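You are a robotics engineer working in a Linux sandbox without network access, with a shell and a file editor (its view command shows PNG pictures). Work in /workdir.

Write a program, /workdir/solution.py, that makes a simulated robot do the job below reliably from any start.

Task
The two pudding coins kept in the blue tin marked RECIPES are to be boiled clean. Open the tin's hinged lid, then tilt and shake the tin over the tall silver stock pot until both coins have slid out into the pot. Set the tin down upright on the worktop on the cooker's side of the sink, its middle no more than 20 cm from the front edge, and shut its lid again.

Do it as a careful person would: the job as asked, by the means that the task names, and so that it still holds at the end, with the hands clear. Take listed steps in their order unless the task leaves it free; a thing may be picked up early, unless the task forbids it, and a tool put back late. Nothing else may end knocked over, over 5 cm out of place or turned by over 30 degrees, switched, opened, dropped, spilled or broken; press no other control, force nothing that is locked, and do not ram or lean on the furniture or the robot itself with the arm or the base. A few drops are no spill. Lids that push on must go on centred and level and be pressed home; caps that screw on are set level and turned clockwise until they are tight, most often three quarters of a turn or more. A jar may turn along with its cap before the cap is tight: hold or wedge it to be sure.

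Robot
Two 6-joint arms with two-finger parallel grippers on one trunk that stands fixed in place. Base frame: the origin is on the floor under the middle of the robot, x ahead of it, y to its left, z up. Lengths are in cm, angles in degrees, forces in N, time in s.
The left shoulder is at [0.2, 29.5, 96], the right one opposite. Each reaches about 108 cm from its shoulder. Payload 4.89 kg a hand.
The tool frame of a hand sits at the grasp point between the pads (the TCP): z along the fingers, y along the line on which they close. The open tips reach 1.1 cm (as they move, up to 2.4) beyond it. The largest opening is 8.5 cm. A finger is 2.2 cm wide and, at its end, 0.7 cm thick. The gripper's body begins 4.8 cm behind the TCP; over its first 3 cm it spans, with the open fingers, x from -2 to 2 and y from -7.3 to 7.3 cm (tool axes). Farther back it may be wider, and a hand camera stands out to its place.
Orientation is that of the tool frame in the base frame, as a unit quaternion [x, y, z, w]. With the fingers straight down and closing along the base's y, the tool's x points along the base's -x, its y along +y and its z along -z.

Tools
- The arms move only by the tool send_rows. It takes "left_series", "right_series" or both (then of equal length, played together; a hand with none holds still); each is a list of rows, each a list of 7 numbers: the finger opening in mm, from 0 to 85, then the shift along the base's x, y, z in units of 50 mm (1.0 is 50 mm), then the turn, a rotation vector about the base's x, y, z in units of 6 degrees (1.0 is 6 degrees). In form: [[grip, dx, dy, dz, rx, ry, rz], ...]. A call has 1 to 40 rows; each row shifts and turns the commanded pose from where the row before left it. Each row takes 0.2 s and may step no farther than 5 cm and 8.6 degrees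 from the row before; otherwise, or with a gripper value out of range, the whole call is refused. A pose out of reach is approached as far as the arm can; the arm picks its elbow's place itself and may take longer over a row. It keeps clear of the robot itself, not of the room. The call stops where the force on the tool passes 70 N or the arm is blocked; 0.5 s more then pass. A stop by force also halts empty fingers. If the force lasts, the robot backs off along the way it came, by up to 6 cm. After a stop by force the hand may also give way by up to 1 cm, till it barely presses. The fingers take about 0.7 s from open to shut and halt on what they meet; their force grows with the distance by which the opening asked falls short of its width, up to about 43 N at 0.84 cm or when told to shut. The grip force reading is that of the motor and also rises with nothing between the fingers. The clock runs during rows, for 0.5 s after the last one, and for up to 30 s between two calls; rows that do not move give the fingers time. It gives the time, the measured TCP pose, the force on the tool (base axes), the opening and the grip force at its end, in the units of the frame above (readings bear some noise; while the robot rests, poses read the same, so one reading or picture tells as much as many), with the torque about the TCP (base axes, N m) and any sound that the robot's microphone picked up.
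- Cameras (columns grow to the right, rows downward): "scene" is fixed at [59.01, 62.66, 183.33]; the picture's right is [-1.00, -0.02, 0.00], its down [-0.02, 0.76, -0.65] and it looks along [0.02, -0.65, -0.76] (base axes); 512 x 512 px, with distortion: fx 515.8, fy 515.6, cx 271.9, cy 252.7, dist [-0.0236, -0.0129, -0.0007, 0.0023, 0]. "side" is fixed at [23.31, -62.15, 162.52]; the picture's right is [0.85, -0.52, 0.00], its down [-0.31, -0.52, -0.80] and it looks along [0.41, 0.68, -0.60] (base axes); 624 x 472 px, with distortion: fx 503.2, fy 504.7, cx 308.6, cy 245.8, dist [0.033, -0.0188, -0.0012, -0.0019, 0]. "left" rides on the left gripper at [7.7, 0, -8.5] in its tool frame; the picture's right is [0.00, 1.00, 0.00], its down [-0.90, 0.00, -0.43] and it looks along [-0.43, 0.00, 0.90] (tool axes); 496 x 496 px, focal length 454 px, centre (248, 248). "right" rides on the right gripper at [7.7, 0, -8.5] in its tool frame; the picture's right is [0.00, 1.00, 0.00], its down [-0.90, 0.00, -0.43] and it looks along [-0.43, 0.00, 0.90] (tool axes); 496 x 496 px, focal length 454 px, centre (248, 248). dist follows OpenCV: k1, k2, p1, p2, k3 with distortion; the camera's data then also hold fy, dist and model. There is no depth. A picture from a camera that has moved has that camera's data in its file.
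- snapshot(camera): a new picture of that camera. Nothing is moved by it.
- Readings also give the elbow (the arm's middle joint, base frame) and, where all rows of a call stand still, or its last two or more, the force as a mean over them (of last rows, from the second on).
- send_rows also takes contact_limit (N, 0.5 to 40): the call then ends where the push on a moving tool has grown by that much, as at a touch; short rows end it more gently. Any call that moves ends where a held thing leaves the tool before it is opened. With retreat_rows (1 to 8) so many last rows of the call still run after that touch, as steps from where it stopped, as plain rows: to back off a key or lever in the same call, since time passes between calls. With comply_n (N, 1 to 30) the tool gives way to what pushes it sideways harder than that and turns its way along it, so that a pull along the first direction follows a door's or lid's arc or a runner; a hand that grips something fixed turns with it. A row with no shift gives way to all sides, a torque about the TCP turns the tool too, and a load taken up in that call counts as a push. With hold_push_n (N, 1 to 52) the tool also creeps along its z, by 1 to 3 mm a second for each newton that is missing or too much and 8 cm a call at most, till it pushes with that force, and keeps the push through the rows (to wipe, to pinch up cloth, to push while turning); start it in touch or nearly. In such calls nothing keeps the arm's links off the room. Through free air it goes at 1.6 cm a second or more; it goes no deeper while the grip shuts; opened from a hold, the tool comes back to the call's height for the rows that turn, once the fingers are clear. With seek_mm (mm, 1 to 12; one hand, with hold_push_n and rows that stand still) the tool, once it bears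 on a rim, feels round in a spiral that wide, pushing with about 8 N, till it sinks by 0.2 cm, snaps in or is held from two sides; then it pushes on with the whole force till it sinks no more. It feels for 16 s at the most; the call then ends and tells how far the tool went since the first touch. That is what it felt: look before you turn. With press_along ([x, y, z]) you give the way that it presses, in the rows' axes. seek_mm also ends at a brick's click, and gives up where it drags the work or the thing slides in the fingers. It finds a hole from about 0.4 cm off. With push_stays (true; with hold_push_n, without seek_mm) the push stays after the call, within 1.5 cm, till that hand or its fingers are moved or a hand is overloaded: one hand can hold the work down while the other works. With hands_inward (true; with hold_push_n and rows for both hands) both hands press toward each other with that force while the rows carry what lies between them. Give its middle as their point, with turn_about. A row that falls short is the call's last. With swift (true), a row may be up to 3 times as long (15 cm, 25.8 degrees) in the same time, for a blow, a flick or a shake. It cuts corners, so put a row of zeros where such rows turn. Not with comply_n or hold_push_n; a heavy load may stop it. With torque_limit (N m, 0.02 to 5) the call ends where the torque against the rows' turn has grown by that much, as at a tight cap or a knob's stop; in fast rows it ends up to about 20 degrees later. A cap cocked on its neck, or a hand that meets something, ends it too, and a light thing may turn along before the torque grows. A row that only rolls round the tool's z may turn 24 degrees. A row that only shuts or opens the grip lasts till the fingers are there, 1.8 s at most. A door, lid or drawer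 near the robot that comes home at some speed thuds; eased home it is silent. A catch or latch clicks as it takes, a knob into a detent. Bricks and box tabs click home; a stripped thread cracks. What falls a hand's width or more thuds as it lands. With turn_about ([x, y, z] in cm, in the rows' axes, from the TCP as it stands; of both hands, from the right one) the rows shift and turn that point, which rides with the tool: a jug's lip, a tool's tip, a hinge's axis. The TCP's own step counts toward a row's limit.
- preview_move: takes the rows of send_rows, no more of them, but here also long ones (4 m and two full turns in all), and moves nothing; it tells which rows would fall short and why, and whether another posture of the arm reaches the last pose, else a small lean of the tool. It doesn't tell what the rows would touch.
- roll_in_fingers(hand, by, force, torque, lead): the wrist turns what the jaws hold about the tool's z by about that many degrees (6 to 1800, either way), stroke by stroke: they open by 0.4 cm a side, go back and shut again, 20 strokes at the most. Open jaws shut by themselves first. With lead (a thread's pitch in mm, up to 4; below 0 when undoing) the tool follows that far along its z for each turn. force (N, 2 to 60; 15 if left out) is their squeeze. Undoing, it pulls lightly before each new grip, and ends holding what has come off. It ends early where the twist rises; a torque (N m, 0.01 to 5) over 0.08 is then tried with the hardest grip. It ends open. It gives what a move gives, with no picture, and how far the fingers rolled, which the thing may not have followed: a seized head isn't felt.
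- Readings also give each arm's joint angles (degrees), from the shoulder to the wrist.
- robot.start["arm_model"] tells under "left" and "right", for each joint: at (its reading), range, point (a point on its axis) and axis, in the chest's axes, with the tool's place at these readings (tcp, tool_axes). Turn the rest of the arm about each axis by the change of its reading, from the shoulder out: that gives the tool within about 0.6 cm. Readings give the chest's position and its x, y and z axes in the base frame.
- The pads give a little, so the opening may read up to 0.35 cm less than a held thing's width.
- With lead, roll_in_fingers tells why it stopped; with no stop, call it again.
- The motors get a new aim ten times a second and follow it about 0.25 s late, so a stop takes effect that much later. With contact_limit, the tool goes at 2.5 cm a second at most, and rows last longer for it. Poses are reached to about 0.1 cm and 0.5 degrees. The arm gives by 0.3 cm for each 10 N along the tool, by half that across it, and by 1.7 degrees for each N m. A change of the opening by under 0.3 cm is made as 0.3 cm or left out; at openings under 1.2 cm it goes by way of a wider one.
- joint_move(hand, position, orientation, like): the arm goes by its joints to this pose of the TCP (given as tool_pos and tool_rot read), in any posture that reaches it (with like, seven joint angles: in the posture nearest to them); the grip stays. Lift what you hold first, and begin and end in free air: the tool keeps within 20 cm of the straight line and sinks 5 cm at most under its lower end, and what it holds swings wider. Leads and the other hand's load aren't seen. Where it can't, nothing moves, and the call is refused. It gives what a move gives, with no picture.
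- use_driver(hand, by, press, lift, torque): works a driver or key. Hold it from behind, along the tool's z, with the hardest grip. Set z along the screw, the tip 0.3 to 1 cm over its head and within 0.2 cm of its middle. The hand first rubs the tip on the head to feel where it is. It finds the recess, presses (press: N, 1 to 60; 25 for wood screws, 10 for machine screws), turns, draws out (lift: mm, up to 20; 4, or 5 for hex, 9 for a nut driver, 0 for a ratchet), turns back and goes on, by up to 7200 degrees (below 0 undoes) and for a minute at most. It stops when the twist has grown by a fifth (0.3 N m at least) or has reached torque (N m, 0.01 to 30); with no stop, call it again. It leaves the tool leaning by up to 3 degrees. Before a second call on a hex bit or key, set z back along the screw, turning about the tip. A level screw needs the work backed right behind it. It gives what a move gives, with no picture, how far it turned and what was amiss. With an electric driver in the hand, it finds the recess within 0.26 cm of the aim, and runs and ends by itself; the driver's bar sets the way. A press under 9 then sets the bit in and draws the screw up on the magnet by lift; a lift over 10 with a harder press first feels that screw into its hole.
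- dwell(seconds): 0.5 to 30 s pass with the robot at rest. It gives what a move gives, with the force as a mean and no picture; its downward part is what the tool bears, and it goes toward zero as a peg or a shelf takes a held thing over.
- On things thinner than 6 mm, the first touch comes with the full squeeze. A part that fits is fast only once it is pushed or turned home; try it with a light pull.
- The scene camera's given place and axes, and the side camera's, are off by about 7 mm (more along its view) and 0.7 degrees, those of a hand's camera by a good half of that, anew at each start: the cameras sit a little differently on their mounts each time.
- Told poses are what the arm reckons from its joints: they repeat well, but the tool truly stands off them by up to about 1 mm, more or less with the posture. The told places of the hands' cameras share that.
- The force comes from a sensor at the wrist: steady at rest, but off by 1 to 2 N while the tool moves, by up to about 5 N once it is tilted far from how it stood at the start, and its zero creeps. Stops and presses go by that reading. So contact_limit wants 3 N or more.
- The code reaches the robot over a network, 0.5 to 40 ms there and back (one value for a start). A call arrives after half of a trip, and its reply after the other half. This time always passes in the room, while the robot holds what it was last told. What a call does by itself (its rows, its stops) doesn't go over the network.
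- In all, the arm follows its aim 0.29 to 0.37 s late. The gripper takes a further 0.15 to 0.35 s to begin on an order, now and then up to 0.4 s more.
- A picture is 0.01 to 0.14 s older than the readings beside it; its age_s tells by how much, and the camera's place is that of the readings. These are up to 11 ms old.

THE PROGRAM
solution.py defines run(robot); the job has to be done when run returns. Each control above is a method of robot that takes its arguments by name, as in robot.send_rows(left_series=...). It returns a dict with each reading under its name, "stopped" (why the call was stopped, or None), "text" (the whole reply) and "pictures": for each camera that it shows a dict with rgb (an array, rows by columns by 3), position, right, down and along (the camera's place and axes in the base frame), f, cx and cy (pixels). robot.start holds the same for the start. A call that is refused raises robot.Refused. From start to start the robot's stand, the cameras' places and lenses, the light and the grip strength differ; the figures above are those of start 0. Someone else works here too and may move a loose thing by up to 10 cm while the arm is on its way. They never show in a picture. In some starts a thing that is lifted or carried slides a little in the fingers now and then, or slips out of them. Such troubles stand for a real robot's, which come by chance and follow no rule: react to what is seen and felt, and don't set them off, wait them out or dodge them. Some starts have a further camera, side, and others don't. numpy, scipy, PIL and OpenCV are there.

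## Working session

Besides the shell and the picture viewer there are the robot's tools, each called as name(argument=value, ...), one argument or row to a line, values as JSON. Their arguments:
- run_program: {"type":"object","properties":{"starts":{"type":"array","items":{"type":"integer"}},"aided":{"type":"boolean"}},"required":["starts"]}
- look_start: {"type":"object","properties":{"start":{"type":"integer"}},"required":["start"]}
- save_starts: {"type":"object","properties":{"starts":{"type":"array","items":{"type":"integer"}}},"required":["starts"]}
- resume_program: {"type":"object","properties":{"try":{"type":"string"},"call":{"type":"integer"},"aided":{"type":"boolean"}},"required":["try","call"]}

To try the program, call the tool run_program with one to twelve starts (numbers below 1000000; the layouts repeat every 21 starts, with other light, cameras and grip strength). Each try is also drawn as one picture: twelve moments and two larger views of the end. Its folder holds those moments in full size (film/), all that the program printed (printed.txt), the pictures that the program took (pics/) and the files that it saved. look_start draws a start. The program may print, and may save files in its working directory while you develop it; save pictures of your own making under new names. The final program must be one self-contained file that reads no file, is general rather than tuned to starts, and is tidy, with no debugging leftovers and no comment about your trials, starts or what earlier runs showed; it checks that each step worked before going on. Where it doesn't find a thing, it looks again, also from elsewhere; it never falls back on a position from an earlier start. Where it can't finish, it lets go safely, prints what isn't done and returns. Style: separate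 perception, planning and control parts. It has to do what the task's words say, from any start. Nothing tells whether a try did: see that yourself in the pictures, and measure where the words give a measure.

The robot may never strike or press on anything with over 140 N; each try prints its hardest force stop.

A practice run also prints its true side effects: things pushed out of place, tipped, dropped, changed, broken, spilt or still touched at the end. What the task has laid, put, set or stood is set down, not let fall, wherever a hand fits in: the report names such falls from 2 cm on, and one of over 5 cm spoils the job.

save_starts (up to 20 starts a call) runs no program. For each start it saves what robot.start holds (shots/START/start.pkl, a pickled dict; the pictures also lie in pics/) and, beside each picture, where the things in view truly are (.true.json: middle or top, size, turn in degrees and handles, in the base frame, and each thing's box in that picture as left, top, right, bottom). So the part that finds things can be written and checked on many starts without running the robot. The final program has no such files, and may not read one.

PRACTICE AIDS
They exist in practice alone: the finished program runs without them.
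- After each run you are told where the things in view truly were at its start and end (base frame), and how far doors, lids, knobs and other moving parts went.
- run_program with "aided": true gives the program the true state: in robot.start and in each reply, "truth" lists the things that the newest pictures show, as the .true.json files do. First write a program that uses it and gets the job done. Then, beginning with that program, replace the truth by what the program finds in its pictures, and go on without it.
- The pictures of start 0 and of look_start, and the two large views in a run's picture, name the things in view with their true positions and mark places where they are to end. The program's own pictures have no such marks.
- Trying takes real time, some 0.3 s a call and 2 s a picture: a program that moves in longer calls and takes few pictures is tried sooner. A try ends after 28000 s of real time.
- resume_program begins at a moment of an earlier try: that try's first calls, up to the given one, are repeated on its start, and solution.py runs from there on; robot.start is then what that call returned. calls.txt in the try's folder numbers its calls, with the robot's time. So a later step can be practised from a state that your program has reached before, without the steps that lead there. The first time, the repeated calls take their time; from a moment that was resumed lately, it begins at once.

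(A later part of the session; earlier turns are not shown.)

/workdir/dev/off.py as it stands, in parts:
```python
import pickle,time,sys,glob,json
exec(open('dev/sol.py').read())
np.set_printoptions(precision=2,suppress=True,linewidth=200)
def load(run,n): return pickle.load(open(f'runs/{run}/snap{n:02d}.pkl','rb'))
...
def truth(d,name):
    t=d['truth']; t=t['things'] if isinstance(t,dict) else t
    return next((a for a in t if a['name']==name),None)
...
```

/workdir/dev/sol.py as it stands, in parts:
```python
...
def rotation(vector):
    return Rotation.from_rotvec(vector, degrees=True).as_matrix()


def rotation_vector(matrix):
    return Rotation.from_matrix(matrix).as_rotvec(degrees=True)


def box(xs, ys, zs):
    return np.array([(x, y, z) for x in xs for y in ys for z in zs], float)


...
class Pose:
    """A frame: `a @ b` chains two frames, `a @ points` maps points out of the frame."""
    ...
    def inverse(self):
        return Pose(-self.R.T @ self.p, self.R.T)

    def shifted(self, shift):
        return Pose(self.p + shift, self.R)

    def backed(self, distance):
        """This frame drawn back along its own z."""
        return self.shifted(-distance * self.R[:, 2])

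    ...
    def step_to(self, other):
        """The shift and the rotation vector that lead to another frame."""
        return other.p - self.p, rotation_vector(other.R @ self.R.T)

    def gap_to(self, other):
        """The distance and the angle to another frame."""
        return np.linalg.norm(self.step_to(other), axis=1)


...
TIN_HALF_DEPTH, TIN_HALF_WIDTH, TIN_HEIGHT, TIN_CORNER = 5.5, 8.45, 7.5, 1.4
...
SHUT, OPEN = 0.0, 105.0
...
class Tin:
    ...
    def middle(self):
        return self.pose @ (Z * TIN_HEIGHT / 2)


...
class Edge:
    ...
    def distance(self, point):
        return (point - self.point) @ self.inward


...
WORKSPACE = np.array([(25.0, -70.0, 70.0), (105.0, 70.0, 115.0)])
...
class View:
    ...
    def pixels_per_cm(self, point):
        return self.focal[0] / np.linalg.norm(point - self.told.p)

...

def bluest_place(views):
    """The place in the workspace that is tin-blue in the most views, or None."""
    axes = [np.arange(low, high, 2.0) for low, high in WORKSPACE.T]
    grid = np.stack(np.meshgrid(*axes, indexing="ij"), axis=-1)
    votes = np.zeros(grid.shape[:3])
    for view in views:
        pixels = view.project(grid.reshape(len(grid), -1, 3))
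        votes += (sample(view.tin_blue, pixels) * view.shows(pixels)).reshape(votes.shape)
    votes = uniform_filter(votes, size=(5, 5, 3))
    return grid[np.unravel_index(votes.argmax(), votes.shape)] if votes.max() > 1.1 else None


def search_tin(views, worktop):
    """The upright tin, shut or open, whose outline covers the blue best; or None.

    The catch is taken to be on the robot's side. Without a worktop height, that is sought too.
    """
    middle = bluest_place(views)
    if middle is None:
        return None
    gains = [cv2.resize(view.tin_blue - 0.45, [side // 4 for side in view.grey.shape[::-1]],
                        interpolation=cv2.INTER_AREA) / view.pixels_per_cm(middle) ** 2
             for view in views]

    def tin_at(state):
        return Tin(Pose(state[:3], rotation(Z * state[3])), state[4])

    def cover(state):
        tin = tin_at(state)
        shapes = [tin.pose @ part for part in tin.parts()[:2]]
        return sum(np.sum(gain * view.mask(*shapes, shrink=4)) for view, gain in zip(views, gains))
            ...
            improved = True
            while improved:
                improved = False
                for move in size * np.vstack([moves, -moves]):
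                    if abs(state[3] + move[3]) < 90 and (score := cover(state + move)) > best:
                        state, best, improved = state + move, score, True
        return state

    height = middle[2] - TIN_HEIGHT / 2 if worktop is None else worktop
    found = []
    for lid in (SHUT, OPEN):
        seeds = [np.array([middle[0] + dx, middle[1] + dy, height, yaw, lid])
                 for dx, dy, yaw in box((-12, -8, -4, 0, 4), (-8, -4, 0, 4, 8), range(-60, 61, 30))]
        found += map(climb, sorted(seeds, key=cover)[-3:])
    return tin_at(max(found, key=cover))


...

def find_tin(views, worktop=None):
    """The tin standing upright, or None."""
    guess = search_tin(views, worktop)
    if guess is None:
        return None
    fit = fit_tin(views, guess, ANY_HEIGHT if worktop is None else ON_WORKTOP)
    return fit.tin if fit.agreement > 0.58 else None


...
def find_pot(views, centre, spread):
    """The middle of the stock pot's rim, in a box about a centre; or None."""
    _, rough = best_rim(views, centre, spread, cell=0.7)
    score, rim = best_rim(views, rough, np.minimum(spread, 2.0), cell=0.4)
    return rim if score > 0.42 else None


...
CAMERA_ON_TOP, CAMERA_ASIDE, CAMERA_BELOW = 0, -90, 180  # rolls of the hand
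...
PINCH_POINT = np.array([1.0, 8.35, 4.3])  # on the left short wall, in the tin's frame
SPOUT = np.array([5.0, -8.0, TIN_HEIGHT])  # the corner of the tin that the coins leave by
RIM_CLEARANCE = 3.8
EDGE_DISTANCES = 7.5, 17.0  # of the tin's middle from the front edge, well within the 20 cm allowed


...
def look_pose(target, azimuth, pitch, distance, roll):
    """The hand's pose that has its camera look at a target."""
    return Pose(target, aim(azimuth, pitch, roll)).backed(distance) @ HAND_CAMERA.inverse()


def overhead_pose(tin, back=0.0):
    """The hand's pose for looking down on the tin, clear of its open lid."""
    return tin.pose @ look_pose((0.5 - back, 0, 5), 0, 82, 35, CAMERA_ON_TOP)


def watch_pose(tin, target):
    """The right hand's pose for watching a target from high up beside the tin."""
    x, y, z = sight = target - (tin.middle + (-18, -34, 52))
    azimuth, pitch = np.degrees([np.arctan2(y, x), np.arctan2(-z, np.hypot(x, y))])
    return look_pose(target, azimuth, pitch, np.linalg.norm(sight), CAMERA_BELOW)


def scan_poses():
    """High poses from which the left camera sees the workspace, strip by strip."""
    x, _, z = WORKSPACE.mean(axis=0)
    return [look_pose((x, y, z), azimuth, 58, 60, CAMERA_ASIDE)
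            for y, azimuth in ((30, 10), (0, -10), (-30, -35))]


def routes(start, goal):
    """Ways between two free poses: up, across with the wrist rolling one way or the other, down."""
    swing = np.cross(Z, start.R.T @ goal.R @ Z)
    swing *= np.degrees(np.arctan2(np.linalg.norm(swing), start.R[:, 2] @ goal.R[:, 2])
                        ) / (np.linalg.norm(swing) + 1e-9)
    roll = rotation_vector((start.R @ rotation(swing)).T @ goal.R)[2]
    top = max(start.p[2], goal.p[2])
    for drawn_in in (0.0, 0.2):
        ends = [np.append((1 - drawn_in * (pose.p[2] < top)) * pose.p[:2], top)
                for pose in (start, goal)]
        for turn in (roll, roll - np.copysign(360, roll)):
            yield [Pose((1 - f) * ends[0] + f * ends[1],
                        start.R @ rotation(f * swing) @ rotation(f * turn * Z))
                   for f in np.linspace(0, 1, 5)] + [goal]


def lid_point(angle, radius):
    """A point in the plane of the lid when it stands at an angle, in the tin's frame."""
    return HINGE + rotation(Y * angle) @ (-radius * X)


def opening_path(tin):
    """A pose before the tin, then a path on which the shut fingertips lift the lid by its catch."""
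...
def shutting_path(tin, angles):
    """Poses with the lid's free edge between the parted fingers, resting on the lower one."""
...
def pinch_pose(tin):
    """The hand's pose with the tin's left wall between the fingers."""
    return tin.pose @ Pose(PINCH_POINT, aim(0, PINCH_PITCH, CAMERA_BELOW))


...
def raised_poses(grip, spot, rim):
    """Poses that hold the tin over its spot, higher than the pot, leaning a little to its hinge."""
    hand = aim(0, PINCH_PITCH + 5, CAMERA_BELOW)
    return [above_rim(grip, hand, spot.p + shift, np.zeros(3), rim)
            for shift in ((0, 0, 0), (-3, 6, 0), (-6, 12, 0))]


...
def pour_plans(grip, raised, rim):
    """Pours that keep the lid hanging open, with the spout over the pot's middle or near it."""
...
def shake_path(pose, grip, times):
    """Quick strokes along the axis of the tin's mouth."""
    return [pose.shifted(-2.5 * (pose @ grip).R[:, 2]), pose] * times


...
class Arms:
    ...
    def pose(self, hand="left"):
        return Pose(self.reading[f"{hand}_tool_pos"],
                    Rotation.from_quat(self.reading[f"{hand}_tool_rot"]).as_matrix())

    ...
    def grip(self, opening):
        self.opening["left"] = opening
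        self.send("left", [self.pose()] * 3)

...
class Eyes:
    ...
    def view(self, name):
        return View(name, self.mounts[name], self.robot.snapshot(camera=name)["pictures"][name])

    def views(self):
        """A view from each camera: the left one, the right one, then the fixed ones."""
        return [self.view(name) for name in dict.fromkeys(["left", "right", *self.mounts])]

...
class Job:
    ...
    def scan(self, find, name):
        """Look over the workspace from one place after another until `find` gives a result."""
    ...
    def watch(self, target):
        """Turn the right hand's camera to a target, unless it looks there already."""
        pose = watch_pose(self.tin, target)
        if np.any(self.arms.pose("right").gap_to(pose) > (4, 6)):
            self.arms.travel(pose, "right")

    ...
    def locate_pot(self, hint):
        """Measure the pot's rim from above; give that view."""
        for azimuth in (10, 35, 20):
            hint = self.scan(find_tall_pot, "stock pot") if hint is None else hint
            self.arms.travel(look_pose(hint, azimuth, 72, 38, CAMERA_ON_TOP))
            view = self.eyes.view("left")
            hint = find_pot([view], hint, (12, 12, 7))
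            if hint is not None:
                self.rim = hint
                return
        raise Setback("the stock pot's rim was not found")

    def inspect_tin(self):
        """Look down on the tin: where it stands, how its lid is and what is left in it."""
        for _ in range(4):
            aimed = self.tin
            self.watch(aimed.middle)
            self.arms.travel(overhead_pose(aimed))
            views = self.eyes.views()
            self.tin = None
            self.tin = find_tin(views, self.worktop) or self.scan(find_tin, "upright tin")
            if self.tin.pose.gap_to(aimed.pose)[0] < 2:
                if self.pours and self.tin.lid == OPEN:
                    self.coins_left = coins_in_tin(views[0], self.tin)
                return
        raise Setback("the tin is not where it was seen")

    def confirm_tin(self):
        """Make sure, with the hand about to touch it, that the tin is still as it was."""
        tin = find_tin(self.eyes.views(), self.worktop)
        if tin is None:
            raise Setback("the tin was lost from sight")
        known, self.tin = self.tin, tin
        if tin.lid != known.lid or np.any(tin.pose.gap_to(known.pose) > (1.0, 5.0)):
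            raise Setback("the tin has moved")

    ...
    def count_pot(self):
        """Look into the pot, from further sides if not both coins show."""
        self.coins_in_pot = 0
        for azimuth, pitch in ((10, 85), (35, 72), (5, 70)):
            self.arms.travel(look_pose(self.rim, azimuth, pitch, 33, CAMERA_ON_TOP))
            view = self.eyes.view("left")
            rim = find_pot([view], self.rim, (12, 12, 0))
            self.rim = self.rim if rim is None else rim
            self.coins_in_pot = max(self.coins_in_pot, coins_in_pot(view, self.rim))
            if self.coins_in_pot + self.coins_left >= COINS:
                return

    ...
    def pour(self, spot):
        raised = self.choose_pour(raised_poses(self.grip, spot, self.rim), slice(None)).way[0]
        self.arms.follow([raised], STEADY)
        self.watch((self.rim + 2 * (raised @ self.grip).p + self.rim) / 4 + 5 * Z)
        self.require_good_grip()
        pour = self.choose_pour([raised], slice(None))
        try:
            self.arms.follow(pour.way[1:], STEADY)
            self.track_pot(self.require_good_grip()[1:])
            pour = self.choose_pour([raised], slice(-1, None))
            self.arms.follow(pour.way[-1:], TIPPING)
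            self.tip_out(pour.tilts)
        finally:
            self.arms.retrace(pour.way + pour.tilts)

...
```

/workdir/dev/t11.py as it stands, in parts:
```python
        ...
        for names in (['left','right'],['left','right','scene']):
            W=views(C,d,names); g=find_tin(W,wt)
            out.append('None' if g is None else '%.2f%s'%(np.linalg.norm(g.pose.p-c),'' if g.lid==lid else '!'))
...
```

```bash
cd /workdir; python - <<'E'
s=open('dev/sol.py').read()
def rep(a,b,n=1):
    global s
    assert s.count(a)>=1,a
    s=s.replace(a,b)
rep('''def bluest_place(views):
    """The place in the workspace that is tin-blue in the most views, or None."""
    axes = [np.arange(low, high, 2.0) for low, high in WORKSPACE.T]
''','''def bluest_place(views, worktop):
    """The place in the workspace that is tin-blue in the most views, or None."""
    axes = [np.arange(low, high, 2.0) for low, high in WORKSPACE.T]
    if worktop is not None:
        axes[2] = worktop + np.arange(1, 16, 2.0)
''')
rep('''def search_tin(views, worktop):''','''def search_tin(views, worktop, last_seen):''')
rep('''    middle = bluest_place(views)
    if middle is None:
        return None
''','''    hints = [place for place in (bluest_place(views, worktop), last_seen) if place is not None]
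    if not hints:
        return None
''')
rep("/ view.pixels_per_cm(middle) ** 2\n             for view in views]","/ view.pixels_per_cm(hints[0]) ** 2\n             for view in views]")
rep('''    height = middle[2] - TIN_HEIGHT / 2 if worktop is None else worktop
    found = []
    for lid in (SHUT, OPEN):
        seeds = [np.array([middle[0] + dx, middle[1] + dy, height, yaw, lid])
                 for dx, dy, yaw in box((-12, -8, -4, 0, 4), (-8, -4, 0, 4, 8), range(-60, 61, 30))]
''','''    around = box((-12, -8, -4, 0, 4), (-8, -4, 0, 4, 8), range(-60, 61, 30))
    found = []
    for lid in (SHUT, OPEN):
        seeds = [np.array([x + dx, y + dy, worktop or z - TIN_HEIGHT / 2, yaw, lid])
                 for x, y, z in hints for dx, dy, yaw in around]
''')
rep('''def find_tin(views, worktop=None):
    """The tin standing upright, or None."""
    guess = search_tin(views, worktop)''','''def find_tin(views, worktop=None, last_seen=None):
    """The tin standing upright, or None."""
    guess = search_tin(views, worktop, last_seen)''')
rep('''            self.tin = find_tin(views, self.worktop) or self.scan(find_tin, "upright tin")''','''            self.tin = (find_tin(views, self.worktop, aimed.middle)
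                        or self.scan(find_tin, "upright tin"))''')
rep("tin = find_tin(self.eyes.views(), self.worktop)","tin = find_tin(self.eyes.views(), self.worktop, self.tin.middle)")
rep("self.watch((self.rim + 2 * (raised @ self.grip).p + self.rim) / 4 + 5 * Z)","self.watch((self.rim + (raised @ self.grip).p) / 2 + 5 * Z)")
open('dev/sol.py','w').write(s)
E
sed -i 's/g=find_tin(W,wt)/g=find_tin(W,wt,c+[0,0,4] if n==4 else None)/' dev/t11.py; python dev/t11.py | cut -c1-220
cat > dev/debug.py <<'E'


# ---------------------------------------------------------------- development wrapper
import builtins, pickle, traceback, time as _time
_LOG = open('log.txt', 'w')
np.set_printoptions(precision=2, suppress=True, linewidth=200)
def log(*a): builtins.print(*a, file=_LOG, flush=True)
def print(*a): builtins.print(*a); log('PRINT', *a)
class Spy:
    def __init__(s, r): s.r, s.start, s.Refused, s.truth, s.n = r, r.start, r.Refused, {}, 0
    def note(s, rep):
        t = rep.get('truth')
        for a in (t['things'] if isinstance(t, dict) else t or []): s.truth[a['name']] = a
    def send_rows(s, **k):
        l = s.r.send_rows(**k); s.n += 1; h = 'left' if 'left_series' in k else 'right'
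        log('  #%d t' % s.n, l['clock'], h[0], len(k[h + '_series']), l[h + '_tool_pos'], 'F', l[h + '_wrist_force'], 'op', l[h + '_opening'], 'q', [round(q) for q in l[h + '_joint angles']], l['stopped'] or '',
            *[x for x in l['text'].split('\n') if not x.startswith(('left', 'right', 'chest', 'clock', 'stopped'))])
        return l
    def preview_move(s, **k):
        l = s.r.preview_move(**k); s.n += 1
        if 'every row is in reach' not in l['text']: log('  preview:', l['text'][:200])
        return l
    def snapshot(s, **k):
        l = s.r.snapshot(**k); s.n += 1; s.note(l); return l
def _wrap(name):
    f = getattr(Job, name)
    def g(self, *a, **k):
        log('>', name); r = f(self, *a, **k); T = self.arms.robot.truth.get('recipes tin')
        if name in ('inspect_tin', 'confirm_tin', 'calibrate'):
            log('   tin', self.tin.middle, 'yaw %.1f' % rotation_vector(self.tin.pose.R)[2], self.tin.lid, 'coins', self.coins_left, *(['err', self.tin.middle - T['centre'], 'yaw', T['yaw'] + 90] if T else []))
        if name == 'measure_grip':
            m = Tin(self.arms.pose() @ self.grip, OPEN).middle
            log('   seen' if r else '   NOT SEEN', m, 'slide', self.grip.inverse().p - PINCH_POINT, self.grip.inverse().gap_to(pinch_pose(Tin(Pose(), OPEN))), *(['err', m - T['centre']] if T else []))
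        if name in ('locate_pot', 'track_pot', 'count_pot'): log('   rim', self.rim, self.coins_in_pot)
        if name == 'locate_edge': log('   edge', self.edge.distance(self.tin.middle), self.edge.inward)
        return r
    setattr(Job, name, g)
for _n in 'scan calibrate locate_edge locate_pot inspect_tin confirm_tin measure_grip count_pot open_lid shut_lid pick_up pour track_pot tip_out set_down let_go'.split(): _wrap(_n)
_fit = fit_tin
def fit_tin(v, g, f):
    r = _fit(v, g, f); log('     support', np.array(r.support)); return r
_run = run
def run(robot):
    try: _run(Spy(robot))
    except Exception: print(traceback.format_exc())
E
cat dev/sol.py dev/debug.py > solution.py
```

```text
1.1102230246251565e-16 1.1102230246251565e-16 [ 43.85 -15.   112.91]
[ 0.77 -0.    0.64] [0.77 0.   0.64]
7 [-0.11  0.06  0.09] 0.4s edge (np.float64(11.36), array([1., 0., 0.])) 0.18 0.17 0.17 0.16 coins 2 0.09 0.10 0.18 0.16 coins 0 0.28 0.27 0.15 0.14 [ 75.8   17.8  116.25] 2
8 [-0.14 -0.    0.26] 0.5s edge (np.float64(11.39), array([1., 0., 0.])) 0.24 0.25 0.31 0.30 coins 2 0.27 0.27 0.32 0.32 coins 0 0.34 0.33 0.32 0.32 [ 80.8   17.8  116.25] 2
9 [ 0.24 -0.03 -0.07] 0.4s edge (np.float64(11.01), array([1., 0., 0.])) 0.40 0.40 0.20 0.22 coins 2 0.45 0.47 0.20 0.22 coins 0 0.26 0.25 0.24 0.24 [ 86.2   17.8  116.25] 2
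10 [-0.27  0.1   0.18] 0.4s edge (np.float64(11.52), array([1., 0., 0.])) 0.27 0.26 0.32 0.32 coins 2 0.33 0.33 0.33 0.34 coins 0 0.35 0.36 0.37 0.37 [ 75.7   17.7  116.38] 2
11 [-0.02  0.    0.23] 0.4s edge (np.float64(11.02), array([1., 0., 0.])) 0.23 0.22 0.23 0.23 coins 2 0.23 0.23 0.24 0.24 coins 0 0.26 0.25 0.22 0.22 [ 81.2   17.8  116.25] 2
12 [-0.09  0.17  0.31] 0.4s edge (np.float64(11.34), array([1., 0., 0.])) 0.36 0.35 0.36 0.35 coins 2 0.32 0.31 0.40 0.39 coins 0 0.40 0.39 0.41 0.40 [ 86.    18.1  116.25] 2
13 [-0.08  0.15  0.12] 0.4s edge (np.float64(11.08), array([1., 0., 0.])) 0.22 0.21 0.18 0.17 coins 2 0.12 0.12 0.21 0.20 coins 0 0.30 0.30 0.20 0.19 [ 76.    17.7  116.25] 2
14 [-0.15  0.    0.21] 0.4s edge (np.float64(11.4), array([1., 0., 0.])) 0.22 0.21 0.24 0.24 coins 2 0.24 0.22 0.26 0.25 coins 0 0.38 0.36 0.25 0.24 [ 80.8   17.8  116.25] 2
```

run_program(
  starts=[0],
  aided=true,
)

```text
start 0: the program ran to its end; ended at 4 s after 7 calls; force stops 0; side effects: none; picture: runs/010_start0/film.png
truly, at the start (base frame, cm): recipes tin lid middle [60.8, -15.0, 97.8], turned to -0.0 degrees (shut 0.0, open 105.0); recipes tin middle [61.0, -15.0, 93.7], turned -90.0 degrees; stock pot middle [86.0, 17.8, 104.7], turned -46.0 degrees; sink bench top [61.0, -7.0, 90.0], turned -90.0 degrees
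truly, at the end (base frame, cm): recipes tin lid middle [60.8, -15.0, 97.8], turned to -0.0 degrees (shut 0.0, open 105.0); recipes tin middle [61.0, -15.0, 93.7], turned -90.0 degrees; stock pot middle [86.0, 17.8, 104.7], turned -46.0 degrees; sink bench top [61.0, -7.0, 90.0], turned -90.0 degrees
truly, parts that move: recipes tin lid turns from 0 (shut) to 105 (open) degrees: -0 at the start, -0 to -0 on the way, -0 at the end
Stopped: a pose is out of the left hand's reach.
Not done: only 0 of the 2 coins were seen in the pot; the tin was not seen upright near the front edge.
```

```bash
cd /workdir; cat runs/010_start0/log.txt; cat runs/010_start0/calls.txt | cut -c1-300
```

```text
     support [0.98 0.93 0.84 0.99]
> calibrate
  #2 t 4.2 r 15 [47.93, -41.34, 139.42] F [0.4, -0.7, 0.3] op 8.52 q [-24, -4, 0, 55, 52, 79, -86] 
  preview: left hand would fall short: row 4, 5, 6 (row 4: joint 3 at its end (1 is at the shoulder); short by 6.9 cm and 3.0 degrees; another posture of the arm reaches the last pose)
  preview: left hand would fall short: row 6, 7, 8, 9, 10, 11, 12, 13, 14 (row 6: joint 6 at its end (1 is at the shoulder); short by 0.4 cm and 4.0 degrees; another posture of the arm reaches the last pose)
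  preview: left hand would fall short: row 5 (row 5: joint 3 at its end (1 is at the shoulder); short by 5.1 cm and 3.0 degrees; another posture of the arm reaches the last pose)
  preview: left hand would fall short: row 6, 7, 8, 9, 10, 11, 12, 13 (row 6: joint 6 at its end (1 is at the shoulder); short by 0.4 cm and 6.0 degrees; another posture of the arm reaches the last pose)
PRINT Stopped: a pose is out of the left hand's reach.
PRINT Not done: only 0 of the 2 coins were seen in the pot; the tin was not seen upright near the front edge.
1 0.6 s preview_move
2 4.2 s send_rows
3 4.3 s snapshot
4 4.3 s preview_move
5 4.3 s preview_move
6 4.4 s preview_move
7 4.4 s preview_move
```

```bash
cd /workdir; python - <<'E'
s=open('dev/sol.py').read()
a=s.index("def routes("); b=s.index("def lid_point")
s=s[:a]+'''def routes(start, goal):
    """Ways between two free poses: up, across with the wrist rolling one way or the other, down."""
    axis = np.cross(Z, start.R.T @ goal.R @ Z)
    sine, cosine = np.linalg.norm(axis), start.R[:, 2] @ goal.R[:, 2]
    swing = axis * np.degrees(np.arctan2(sine, cosine)) / (sine + 1e-9)
    roll = rotation_vector((start.R @ rotation(swing)).T @ goal.R)[2]
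    level = min(max(start.p[2], goal.p[2]), TRAVEL_HEIGHT)
    for share in (1.0, 0.85):
        ends = [pose.p if pose.p[2] >= level else np.append(share * pose.p[:2], level)
                for pose in (start, goal)]
        for turn in (roll, roll - np.copysign(360, roll)):
            yield [Pose((1 - f) * ends[0] + f * ends[1],
                        start.R @ rotation(f * swing) @ rotation(f * turn * Z))
                   for f in np.linspace(0, 1, 5)] + [goal]


'''+s[b:]
s=s.replace("RIM_CLEARANCE = 3.8\n","RIM_CLEARANCE = 3.8\nTRAVEL_HEIGHT = WORKSPACE[1, 2] + 13\n")
open('dev/sol.py','w').write(s)
E
cat > dev/reach.py <<'E'
exec(open('dev/off.py').read())
sys.path.insert(0,'dev'); import kin
st=pickle.load(open('shots/0/start.pkl','rb'))
class K:
    def __init__(s,h): s.a=kin.Arm(st,h); s.q=s.a.at.copy(); s.h=h
    def pose(s): p,R,_,_=s.a.fk(s.q); return Pose(p,R)
    def test(s,path):
        q=s.q.copy(); here=s.pose(); Q=[]; E=0
        for g in path:
            d,t=here.step_to(g); n=max(1,int(max(np.linalg.norm(d)/4,np.linalg.norm(t)/10)))
            for f in np.arange(1,n+1)/n:
                q,e=s.a.ik(here.p+f*d,rotation(f*t)@here.R,q); Q.append(q); E=max(E,e)
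            here=g
        Q=np.array(Q); m=np.minimum(Q-s.a.rng[:,0],s.a.rng[:,1]-Q).min(0)
        return E<0.1 and m.min()>0,Q,m
    def go(s,tag,paths):
        for i,p in enumerate(paths):
            ok,Q,m=s.test(p)
            if ok:
                s.q=Q[-1]; flag='  <<<<' if i or m.min()<8 or np.abs(np.sin(np.radians(Q[:,4]))).min()<0.3 else ''
                if V or flag: print('  %-9s'%tag,s.h[0],'cand',i,'tcp',s.pose().p.round(),'margin',m.round(),'q5',Q[:,4].min().round(),Q[:,4].max().round(),flag)
                return p
        print('  ',tag,'FAIL  <<<<<<<<<<<<<<')
    def travel(s,tag,g): return s.go(tag,routes(s.pose(),g))
def case(cx,ty=-15,yw=0,pd=(0,0),tx=0):
    print('case',cx,tx,ty,yw,pd); L,R=K('left'),K('right')
    tin=Tin(Pose((cx+tx,ty,90),rotation(Z*yw)),SHUT); rim=np.array([cx+25+pd[0],17.8+pd[1],116.3])
    R.travel('watch',watch_pose(tin,tin.middle))
    for az,p,r in ((-10,55,CAMERA_BELOW),(-20,70,CAMERA_ASIDE)): L.travel('survey',look_pose(tin.middle,az,p,38,r))
    L.travel('over',overhead_pose(tin)); L.travel('pot',look_pose(rim,10,72,38,0)); L.travel('over',overhead_pose(tin))
    L.travel('prehook',opening_path(tin)[0]); L.go('hook',[opening_path(tin)]); L.travel('over',overhead_pose(tin))
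    P=pinch_pose(tin); L.travel('prepinch',P.backed(12)); L.go('pinch',[[P,P.shifted(4*Z)]]); grip=P.inverse()@tin.pose
    plans=[p for r in raised_poses(grip,tin.pose,rim) for p in pour_plans(grip,r,rim)]
    path=L.go('pour',[p.way+p.tilts+shake_path(p.tilts[-1],grip,1) for p in plans])
    if path:
        R.travel('watchpot',watch_pose(tin,(rim+(path[0]@grip).p)/2+5*Z)); L.go('back',[path[::-1]+[P.shifted(5*Z),P,P.backed(12)]])
    R.travel('watch',watch_pose(tin,tin.middle)); L.travel('over',overhead_pose(tin))
    for az,p in ((10,85),(35,72),(5,70)): L.travel('count',look_pose(rim,az,p,33,0))
    L.travel('over',overhead_pose(tin)); sp=shutting_path(tin,np.linspace(96,-6,10)); L.travel('precage',sp[0].backed(6)); L.go('cage',[sp+[sp[-1].backed(5)]]); L.travel('over',overhead_pose(tin))
    if SC:
        for p in scan_poses(): L.travel('scan',p)
        L.travel('over',overhead_pose(tin))
if __name__=='__main__':
    V=SC=True; case(61); V=SC=False; case(56); case(51)
E
python dev/reach.py
```

```text
case 61 0 -15 0 (0, 0)
  watch     r cand 0 tcp [ 47. -41. 139.] margin [146.  87.  45. 110.  80.  89.] q5 79.0 90.0 
  survey    l cand 0 tcp [ 48. -13. 118.] margin [127.  84.  35. 110.  75. 142.] q5 90.0 95.0 
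  survey    l cand 0 tcp [ 51. -15. 119.] margin [119.  79.  44. 148.  48. 120.] q5 95.0 122.0 
  over      l cand 0 tcp [ 55. -15. 118.] margin [119.  79.  44. 148.  48.  36.] q5 114.0 122.0 
  pot       l cand 0 tcp [ 75.  16. 141.] margin [123.  86.  43. 165.  56.  15.] q5 108.0 114.0 
  over      l cand 0 tcp [ 55. -15. 118.] margin [123.  86.  43. 158.  56.  15.] q5 108.0 114.0 
  prehook   l cand 0 tcp [ 46. -15. 101.] margin [113.  83.  64. 107.  36.  36.] q5 114.0 134.0 
  hook      l cand 0 tcp [ 62. -15. 108.] margin [113.  75.  64.  99.  36.  24.] q5 125.0 134.0 
  over      l cand 0 tcp [ 55. -15. 118.] margin [123.  81.  64. 120.  44.  26.] q5 114.0 126.0 
  prepinch  l cand 0 tcp [ 57.  -7. 105.] margin [123.  88.  64. 145.  56.  36.] q5 105.0 114.0 
  pinch     l cand 0 tcp [62. -7. 98.] margin [134.  81.  75. 132.  65. 141.] q5 104.0 105.0 
  pour      l cand 0 tcp [ 80.  17. 143.] margin [135.  75.  42.  53.  66.  43.] q5 68.0 104.0 
  watchpot  r cand 0 tcp [ 49. -39. 145.] margin [130.  87.  54. 106.  91.  73.] q5 47.0 79.0 
  back      l cand 0 tcp [ 57.  -7. 105.] margin [132.  75.  42.  53.  65.  43.] q5 68.0 105.0 
  watch     r cand 0 tcp [ 47. -41. 139.] margin [130.  87.  54. 106.  91.  73.] q5 47.0 79.0 
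  over      l cand 1 tcp [ 55. -15. 118.] margin [123.  88.  64. 151.  56.  36.] q5 105.0 114.0   <<<<
   count FAIL  <<<<<<<<<<<<<<
  count     l cand 0 tcp [ 78.  12. 136.] margin [123.  74.  19. 152.  44.  36.] q5 114.0 126.0 
  count     l cand 0 tcp [ 75.  17. 136.] margin [147.  74.  19. 152.  44.   8.] q5 103.0 126.0 
  over      l cand 0 tcp [ 55. -15. 118.] margin [123.  86.  47. 152.  56.   8.] q5 103.0 114.0 
  precage   l cand 0 tcp [ 67. -15. 116.] margin [123.  69.  28. 155.  56.  36.] q5 102.0 114.0 
  cage      l cand 0 tcp [ 49. -15. 101.] margin [114.  69.  39.  91.  33. 117.] q5 102.0 137.0 
  over      l cand 0 tcp [ 55. -15. 118.] margin [114.  82.  64. 100.  33.  36.] q5 114.0 137.0 
  scan      l cand 0 tcp [ 40.  22. 134.] margin [123.  83.  47. 139.  40.  36.] q5 114.0 130.0 
  scan      l cand 0 tcp [ 39.   1. 134.] margin [117.  83.  62. 138.  40. 134.] q5 130.0 130.0 
  scan      l cand 0 tcp [ 42. -18. 134.] margin [110.  87.  41. 139.  40. 111.] q5 126.0 130.0 
  over      l cand 0 tcp [ 55. -15. 118.] margin [110.  86.  41. 152.  44.  36.] q5 114.0 126.0 
case 56 0 -15 0 (0, 0)
  over      l cand 1 tcp [ 50. -15. 118.] margin [120.  91.  69. 151.  55.  40.] q5 106.0 115.0   <<<<
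case 51 0 -15 0 (0, 0)
```

```bash
cd /workdir; python - <<'E'
s=open('dev/sol.py').read()
def rep(a,b):
    global s
    assert s.count(a)>=1,a
    s=s.replace(a,b)
rep('''def watch_pose(''','''def pot_poses(rim):
    """The hand's poses for seeing the pot's rim and all of its floor, from different sides."""
    return [look_pose(rim, azimuth, pitch, 35, -35) for azimuth, pitch in ((5, 75), (35, 72), (-30, 72))]


def watch_pose(''')
rep('''        for azimuth in (10, 35, 20):
            hint = self.scan(find_tall_pot, "stock pot") if hint is None else hint
            self.arms.travel(look_pose(hint, azimuth, 72, 38, CAMERA_ON_TOP))
            view = self.eyes.view("left")
            hint = find_pot([view], hint, (12, 12, 7))
''','''        for side in range(3):
            hint = self.scan(find_tall_pot, "stock pot") if hint is None else hint
            self.arms.travel(pot_poses(hint)[side])
            hint = find_pot([self.eyes.view("left")], hint, (12, 12, 7))
''')
rep('''"""Measure the pot's rim from above; give that view."""''','''"""Measure the pot's rim from above."""''')
rep('''        for azimuth, pitch in ((10, 85), (35, 72), (5, 70)):
            self.arms.travel(look_pose(self.rim, azimuth, pitch, 33, CAMERA_ON_TOP))
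''','''        for pose in pot_poses(self.rim):
            self.arms.travel(pose)
''')
open('dev/sol.py','w').write(s)
s=open('dev/reach.py').read()
rep("L.travel('pot',look_pose(rim,10,72,38,0))","L.travel('pot',pot_poses(rim+[2,0,4])[0])")
rep("for az,p in ((10,85),(35,72),(5,70)): L.travel('count',look_pose(rim,az,p,33,0))","for p in pot_poses(rim): L.travel('count',p)")
rep("if i or m.min()","if i>1 or m.min()")
rep("V=SC=True; case(61); V=SC=False; case(56); case(51)","""V=SC=False
    for cx in (61,56,51): case(cx)
    for cx in (61,51):
        for ty,yw,tx in ((-25,0,0),(-25,25,0),(-25,-25,0),(-5,25,0),(-5,-25,0),(-23,0,6),(-15,0,-6)): case(cx,ty,yw,tx=tx)
        for pd in ((0,10),(0,-10),(-10,0),(5,5),(5,-8)): case(cx,pd=pd)""")
open('dev/reach.py','w').write(s)
E
time python dev/reach.py
```

```text
case 61 0 -15 0 (0, 0)
   pot FAIL  <<<<<<<<<<<<<<
   count FAIL  <<<<<<<<<<<<<<
case 56 0 -15 0 (0, 0)
   pot FAIL  <<<<<<<<<<<<<<
   count FAIL  <<<<<<<<<<<<<<
case 51 0 -15 0 (0, 0)
   count FAIL  <<<<<<<<<<<<<<
case 61 0 -25 0 (0, 0)
  survey    l cand 2 tcp [ 48. -23. 118.] margin [119.  74.  28. 110.  74. 134.] q5 90.0 96.0   <<<<
   survey FAIL  <<<<<<<<<<<<<<
   pot FAIL  <<<<<<<<<<<<<<
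   count FAIL  <<<<<<<<<<<<<<
   precage FAIL  <<<<<<<<<<<<<<
   cage FAIL  <<<<<<<<<<<<<<
case 61 0 -25 25 (0, 0)
  survey    l cand 2 tcp [ 48. -23. 118.] margin [119.  74.  28. 110.  74. 134.] q5 90.0 96.0   <<<<
   survey FAIL  <<<<<<<<<<<<<<
   over FAIL  <<<<<<<<<<<<<<
   pot FAIL  <<<<<<<<<<<<<<
   over FAIL  <<<<<<<<<<<<<<
  prehook   l cand 2 tcp [ 48. -31. 101.] margin [102.  57.  34. 145.  25.  84.] q5 96.0 145.0   <<<<
   over FAIL  <<<<<<<<<<<<<<
   over FAIL  <<<<<<<<<<<<<<
  count     l cand 2 tcp [ 77.  15. 139.] margin [117.  76.  17. 135.  52.  49.] q5 114.0 118.0   <<<<
   count FAIL  <<<<<<<<<<<<<<
   over FAIL  <<<<<<<<<<<<<<
   precage FAIL  <<<<<<<<<<<<<<
   cage FAIL  <<<<<<<<<<<<<<
   over FAIL  <<<<<<<<<<<<<<
case 61 0 -25 -25 (0, 0)
  survey    l cand 2 tcp [ 48. -23. 118.] margin [119.  74.  28. 110.  74. 134.] q5 90.0 96.0   <<<<
   survey FAIL  <<<<<<<<<<<<<<
   pot FAIL  <<<<<<<<<<<<<<
  hook      l cand 0 tcp [ 62. -26. 108.] margin [118.  68.  62.  85.  58.   7.] q5 106.0 112.0   <<<<
  over      l cand 0 tcp [ 55. -22. 118.] margin [124.  75.  59. 114.  63.   8.] q5 102.0 107.0   <<<<
   count FAIL  <<<<<<<<<<<<<<
   precage FAIL  <<<<<<<<<<<<<<
   cage FAIL  <<<<<<<<<<<<<<
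case 61 0 -5 25 (0, 0)
   pot FAIL  <<<<<<<<<<<<<<
   count FAIL  <<<<<<<<<<<<<<
case 61 0 -5 -25 (0, 0)
  over      l cand 0 tcp [ 55.  -2. 118.] margin [125.  93.  66. 142.  48.   1.] q5 94.0 122.0   <<<<
   pot FAIL  <<<<<<<<<<<<<<
  over      l cand 0 tcp [ 55.  -2. 118.] margin [138. 102.  73. 142.  76.   1.] q5 94.0 94.0   <<<<
  prehook   l cand 0 tcp [ 48.   1. 101.] margin [136.  89.  33.  77.  72.   0.] q5 94.0 98.0   <<<<
   hook FAIL  <<<<<<<<<<<<<<
  over      l cand 0 tcp [ 55.  -2. 118.] margin [136.  89.  36.  85.  72.   0.] q5 94.0 98.0   <<<<
  prepinch  l cand 0 tcp [ 61.   4. 105.] margin [138.  99.  65. 136.  76.   1.] q5 89.0 94.0   <<<<
  over      l cand 1 tcp [ 55.  -2. 118.] margin [138. 101.  69. 142.  76.   1.] q5 89.0 94.0   <<<<
  count     l cand 0 tcp [ 77.  15. 139.] margin [138.  76.  17. 149.  53.   1.] q5 94.0 117.0   <<<<
   count FAIL  <<<<<<<<<<<<<<
  over      l cand 0 tcp [ 55.  -2. 118.] margin [138.  96.  53. 142.  76.   1.] q5 88.0 94.0   <<<<
  precage   l cand 0 tcp [ 66.  -7. 116.] margin [138.  84.  53. 142.  76.   1.] q5 92.0 94.0   <<<<
  over      l cand 0 tcp [ 55.  -2. 118.] margin [136.  94.  37.  72.  72.   1.] q5 94.0 98.0   <<<<
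case 61 6 -23 0 (0, 0)
  survey    l cand 2 tcp [ 54. -21. 118.] margin [123.  71.  24. 110.  74. 138.] q5 90.0 96.0   <<<<
   survey FAIL  <<<<<<<<<<<<<<
   pot FAIL  <<<<<<<<<<<<<<
  pour      l cand 4 tcp [ 80.  17. 143.] margin [133.  73.  33.  53.  66.  43.] q5 68.0 104.0   <<<<
  count     l cand 2 tcp [ 77.  15. 139.] margin [119.  75.  17. 149.  53.  38.] q5 115.0 117.0   <<<<
   count FAIL  <<<<<<<<<<<<<<
  over      l cand 2 tcp [ 61. -23. 118.] margin [119.  70.  37. 160.  54.   9.] q5 88.0 116.0   <<<<
   precage FAIL  <<<<<<<<<<<<<<
   cage FAIL  <<<<<<<<<<<<<<
case 61 -6 -15 0 (0, 0)
   pot FAIL  <<<<<<<<<<<<<<
   count FAIL  <<<<<<<<<<<<<<
case 61 0 -15 0 (0, 10)
  pot       l cand 0 tcp [ 79.  25. 143.] margin [123.  74.   6. 145.  56.  36.] q5 113.0 114.0   <<<<
  over      l cand 0 tcp [ 55. -15. 118.] margin [123.  74.   6. 145.  56.  36.] q5 113.0 114.0   <<<<
   count FAIL  <<<<<<<<<<<<<<
  count     l cand 0 tcp [ 76.  31. 138.] margin [160.  87.  36. 160.  57.   1.] q5 81.0 113.0   <<<<
  over      l cand 0 tcp [ 55. -15. 118.] margin [123.  86.  47. 158.  56.   1.] q5 81.0 114.0   <<<<
case 61 0 -15 0 (0, -10)
   pot FAIL  <<<<<<<<<<<<<<
   count FAIL  <<<<<<<<<<<<<<
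   count FAIL  <<<<<<<<<<<<<<
case 61 0 -15 0 (-10, 0)
   count FAIL  <<<<<<<<<<<<<<
case 61 0 -15 0 (5, 5)
   pot FAIL  <<<<<<<<<<<<<<
   count FAIL  <<<<<<<<<<<<<<
   count FAIL  <<<<<<<<<<<<<<
  count     l cand 0 tcp [ 81.  26. 138.] margin [123.  86.  45. 160.  56.   5.] q5 85.0 114.0   <<<<
  over      l cand 0 tcp [ 55. -15. 118.] margin [123.  86.  45. 158.  56.   5.] q5 85.0 114.0   <<<<
case 61 0 -15 0 (5, -8)
   pot FAIL  <<<<<<<<<<<<<<
   count FAIL  <<<<<<<<<<<<<<
   count FAIL  <<<<<<<<<<<<<<
case 51 0 -25 0 (0, 0)
   count FAIL  <<<<<<<<<<<<<<
case 51 0 -25 25 (0, 0)
  pot       l cand 2 tcp [ 69.  15. 143.] margin [107.  65.   6. 122.  46.  51.] q5 119.0 124.0   <<<<
  over      l cand 2 tcp [ 45. -28. 118.] margin [107.  62.   6. 122.  46.  51.] q5 119.0 124.0   <<<<
  count     l cand 2 tcp [ 67.  15. 139.] margin [107.  65.   6. 122.  46.  52.] q5 119.0 124.0   <<<<
   count FAIL  <<<<<<<<<<<<<<
  over      l cand 2 tcp [ 45. -28. 118.] margin [107.  62.   6. 122.  46.   9.] q5 89.0 124.0   <<<<
  precage   l cand 2 tcp [ 56. -23. 116.] margin [110.  60.  12. 137.  47.  79.] q5 109.0 123.0   <<<<
case 51 0 -25 -25 (0, 0)
   count FAIL  <<<<<<<<<<<<<<
case 51 0 -5 25 (0, 0)
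   count FAIL  <<<<<<<<<<<<<<
case 51 0 -5 -25 (0, 0)
  over      l cand 0 tcp [ 45.  -2. 118.] margin [117.  93.  64. 142.  48.   6.] q5 97.0 122.0   <<<<
  pot       l cand 0 tcp [ 69.  15. 143.] margin [132.  87.  28. 148.  51.   6.] q5 97.0 119.0   <<<<
  over      l cand 0 tcp [ 45.  -2. 118.] margin [132.  87.  28. 142.  51.   6.] q5 97.0 119.0   <<<<
  prehook   l cand 0 tcp [ 38.   1. 101.] margin [125.  81.  25.  77.  64.   6.] q5 97.0 106.0   <<<<
  hook      l cand 0 tcp [ 52.  -6. 108.] margin [125.  95.  25.  66.  64.   2.] q5 100.0 106.0   <<<<
  over      l cand 0 tcp [ 45.  -2. 118.] margin [132.  93.  54. 100.  69.   3.] q5 97.0 101.0   <<<<
  prepinch  l cand 0 tcp [ 51.   4. 105.] margin [132.  93.  53. 135.  73.   6.] q5 91.0 97.0   <<<<
  over      l cand 1 tcp [ 45.  -2. 118.] margin [132.  93.  58. 141.  73.   6.] q5 91.0 97.0   <<<<
  count     l cand 0 tcp [ 67.  15. 139.] margin [132.  92.  45. 149.  51.   6.] q5 97.0 119.0   <<<<
   count FAIL  <<<<<<<<<<<<<<
  over      l cand 0 tcp [ 45.  -2. 118.] margin [132.  91.  64. 142.  73.   6.] q5 89.0 97.0   <<<<
  precage   l cand 0 tcp [ 56.  -7. 116.] margin [132.  93.  64. 142.  73.   6.] q5 93.0 97.0   <<<<
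  over      l cand 0 tcp [ 45.  -2. 118.] margin [126.  86.  29.  72.  63.   6.] q5 97.0 107.0   <<<<
case 51 6 -23 0 (0, 0)
   count FAIL  <<<<<<<<<<<<<<
  precage   l cand 2 tcp [ 63. -23. 116.] margin [117.  58.  11. 147.  54.  43.] q5 104.0 116.0   <<<<
case 51 -6 -15 0 (0, 0)
   count FAIL  <<<<<<<<<<<<<<
case 51 0 -15 0 (0, 10)
   count FAIL  <<<<<<<<<<<<<<
case 51 0 -15 0 (0, -10)
   pot FAIL  <<<<<<<<<<<<<<
   count FAIL  <<<<<<<<<<<<<<
case 51 0 -15 0 (-10, 0)
case 51 0 -15 0 (5, 5)
   count FAIL  <<<<<<<<<<<<<<
  count     l cand 0 tcp [ 71.  26. 138.] margin [154.  91.  42. 159.  54.   5.] q5 85.0 116.0   <<<<
  over      l cand 0 tcp [ 45. -15. 118.] margin [117.  94.  58. 158.  54.   5.] q5 85.0 116.0   <<<<
case 51 0 -15 0 (5, -8)
   pot FAIL  <<<<<<<<<<<<<<
   count FAIL  <<<<<<<<<<<<<<
real	0m43.611s
user	0m43.757s
sys	0m0.048s
```

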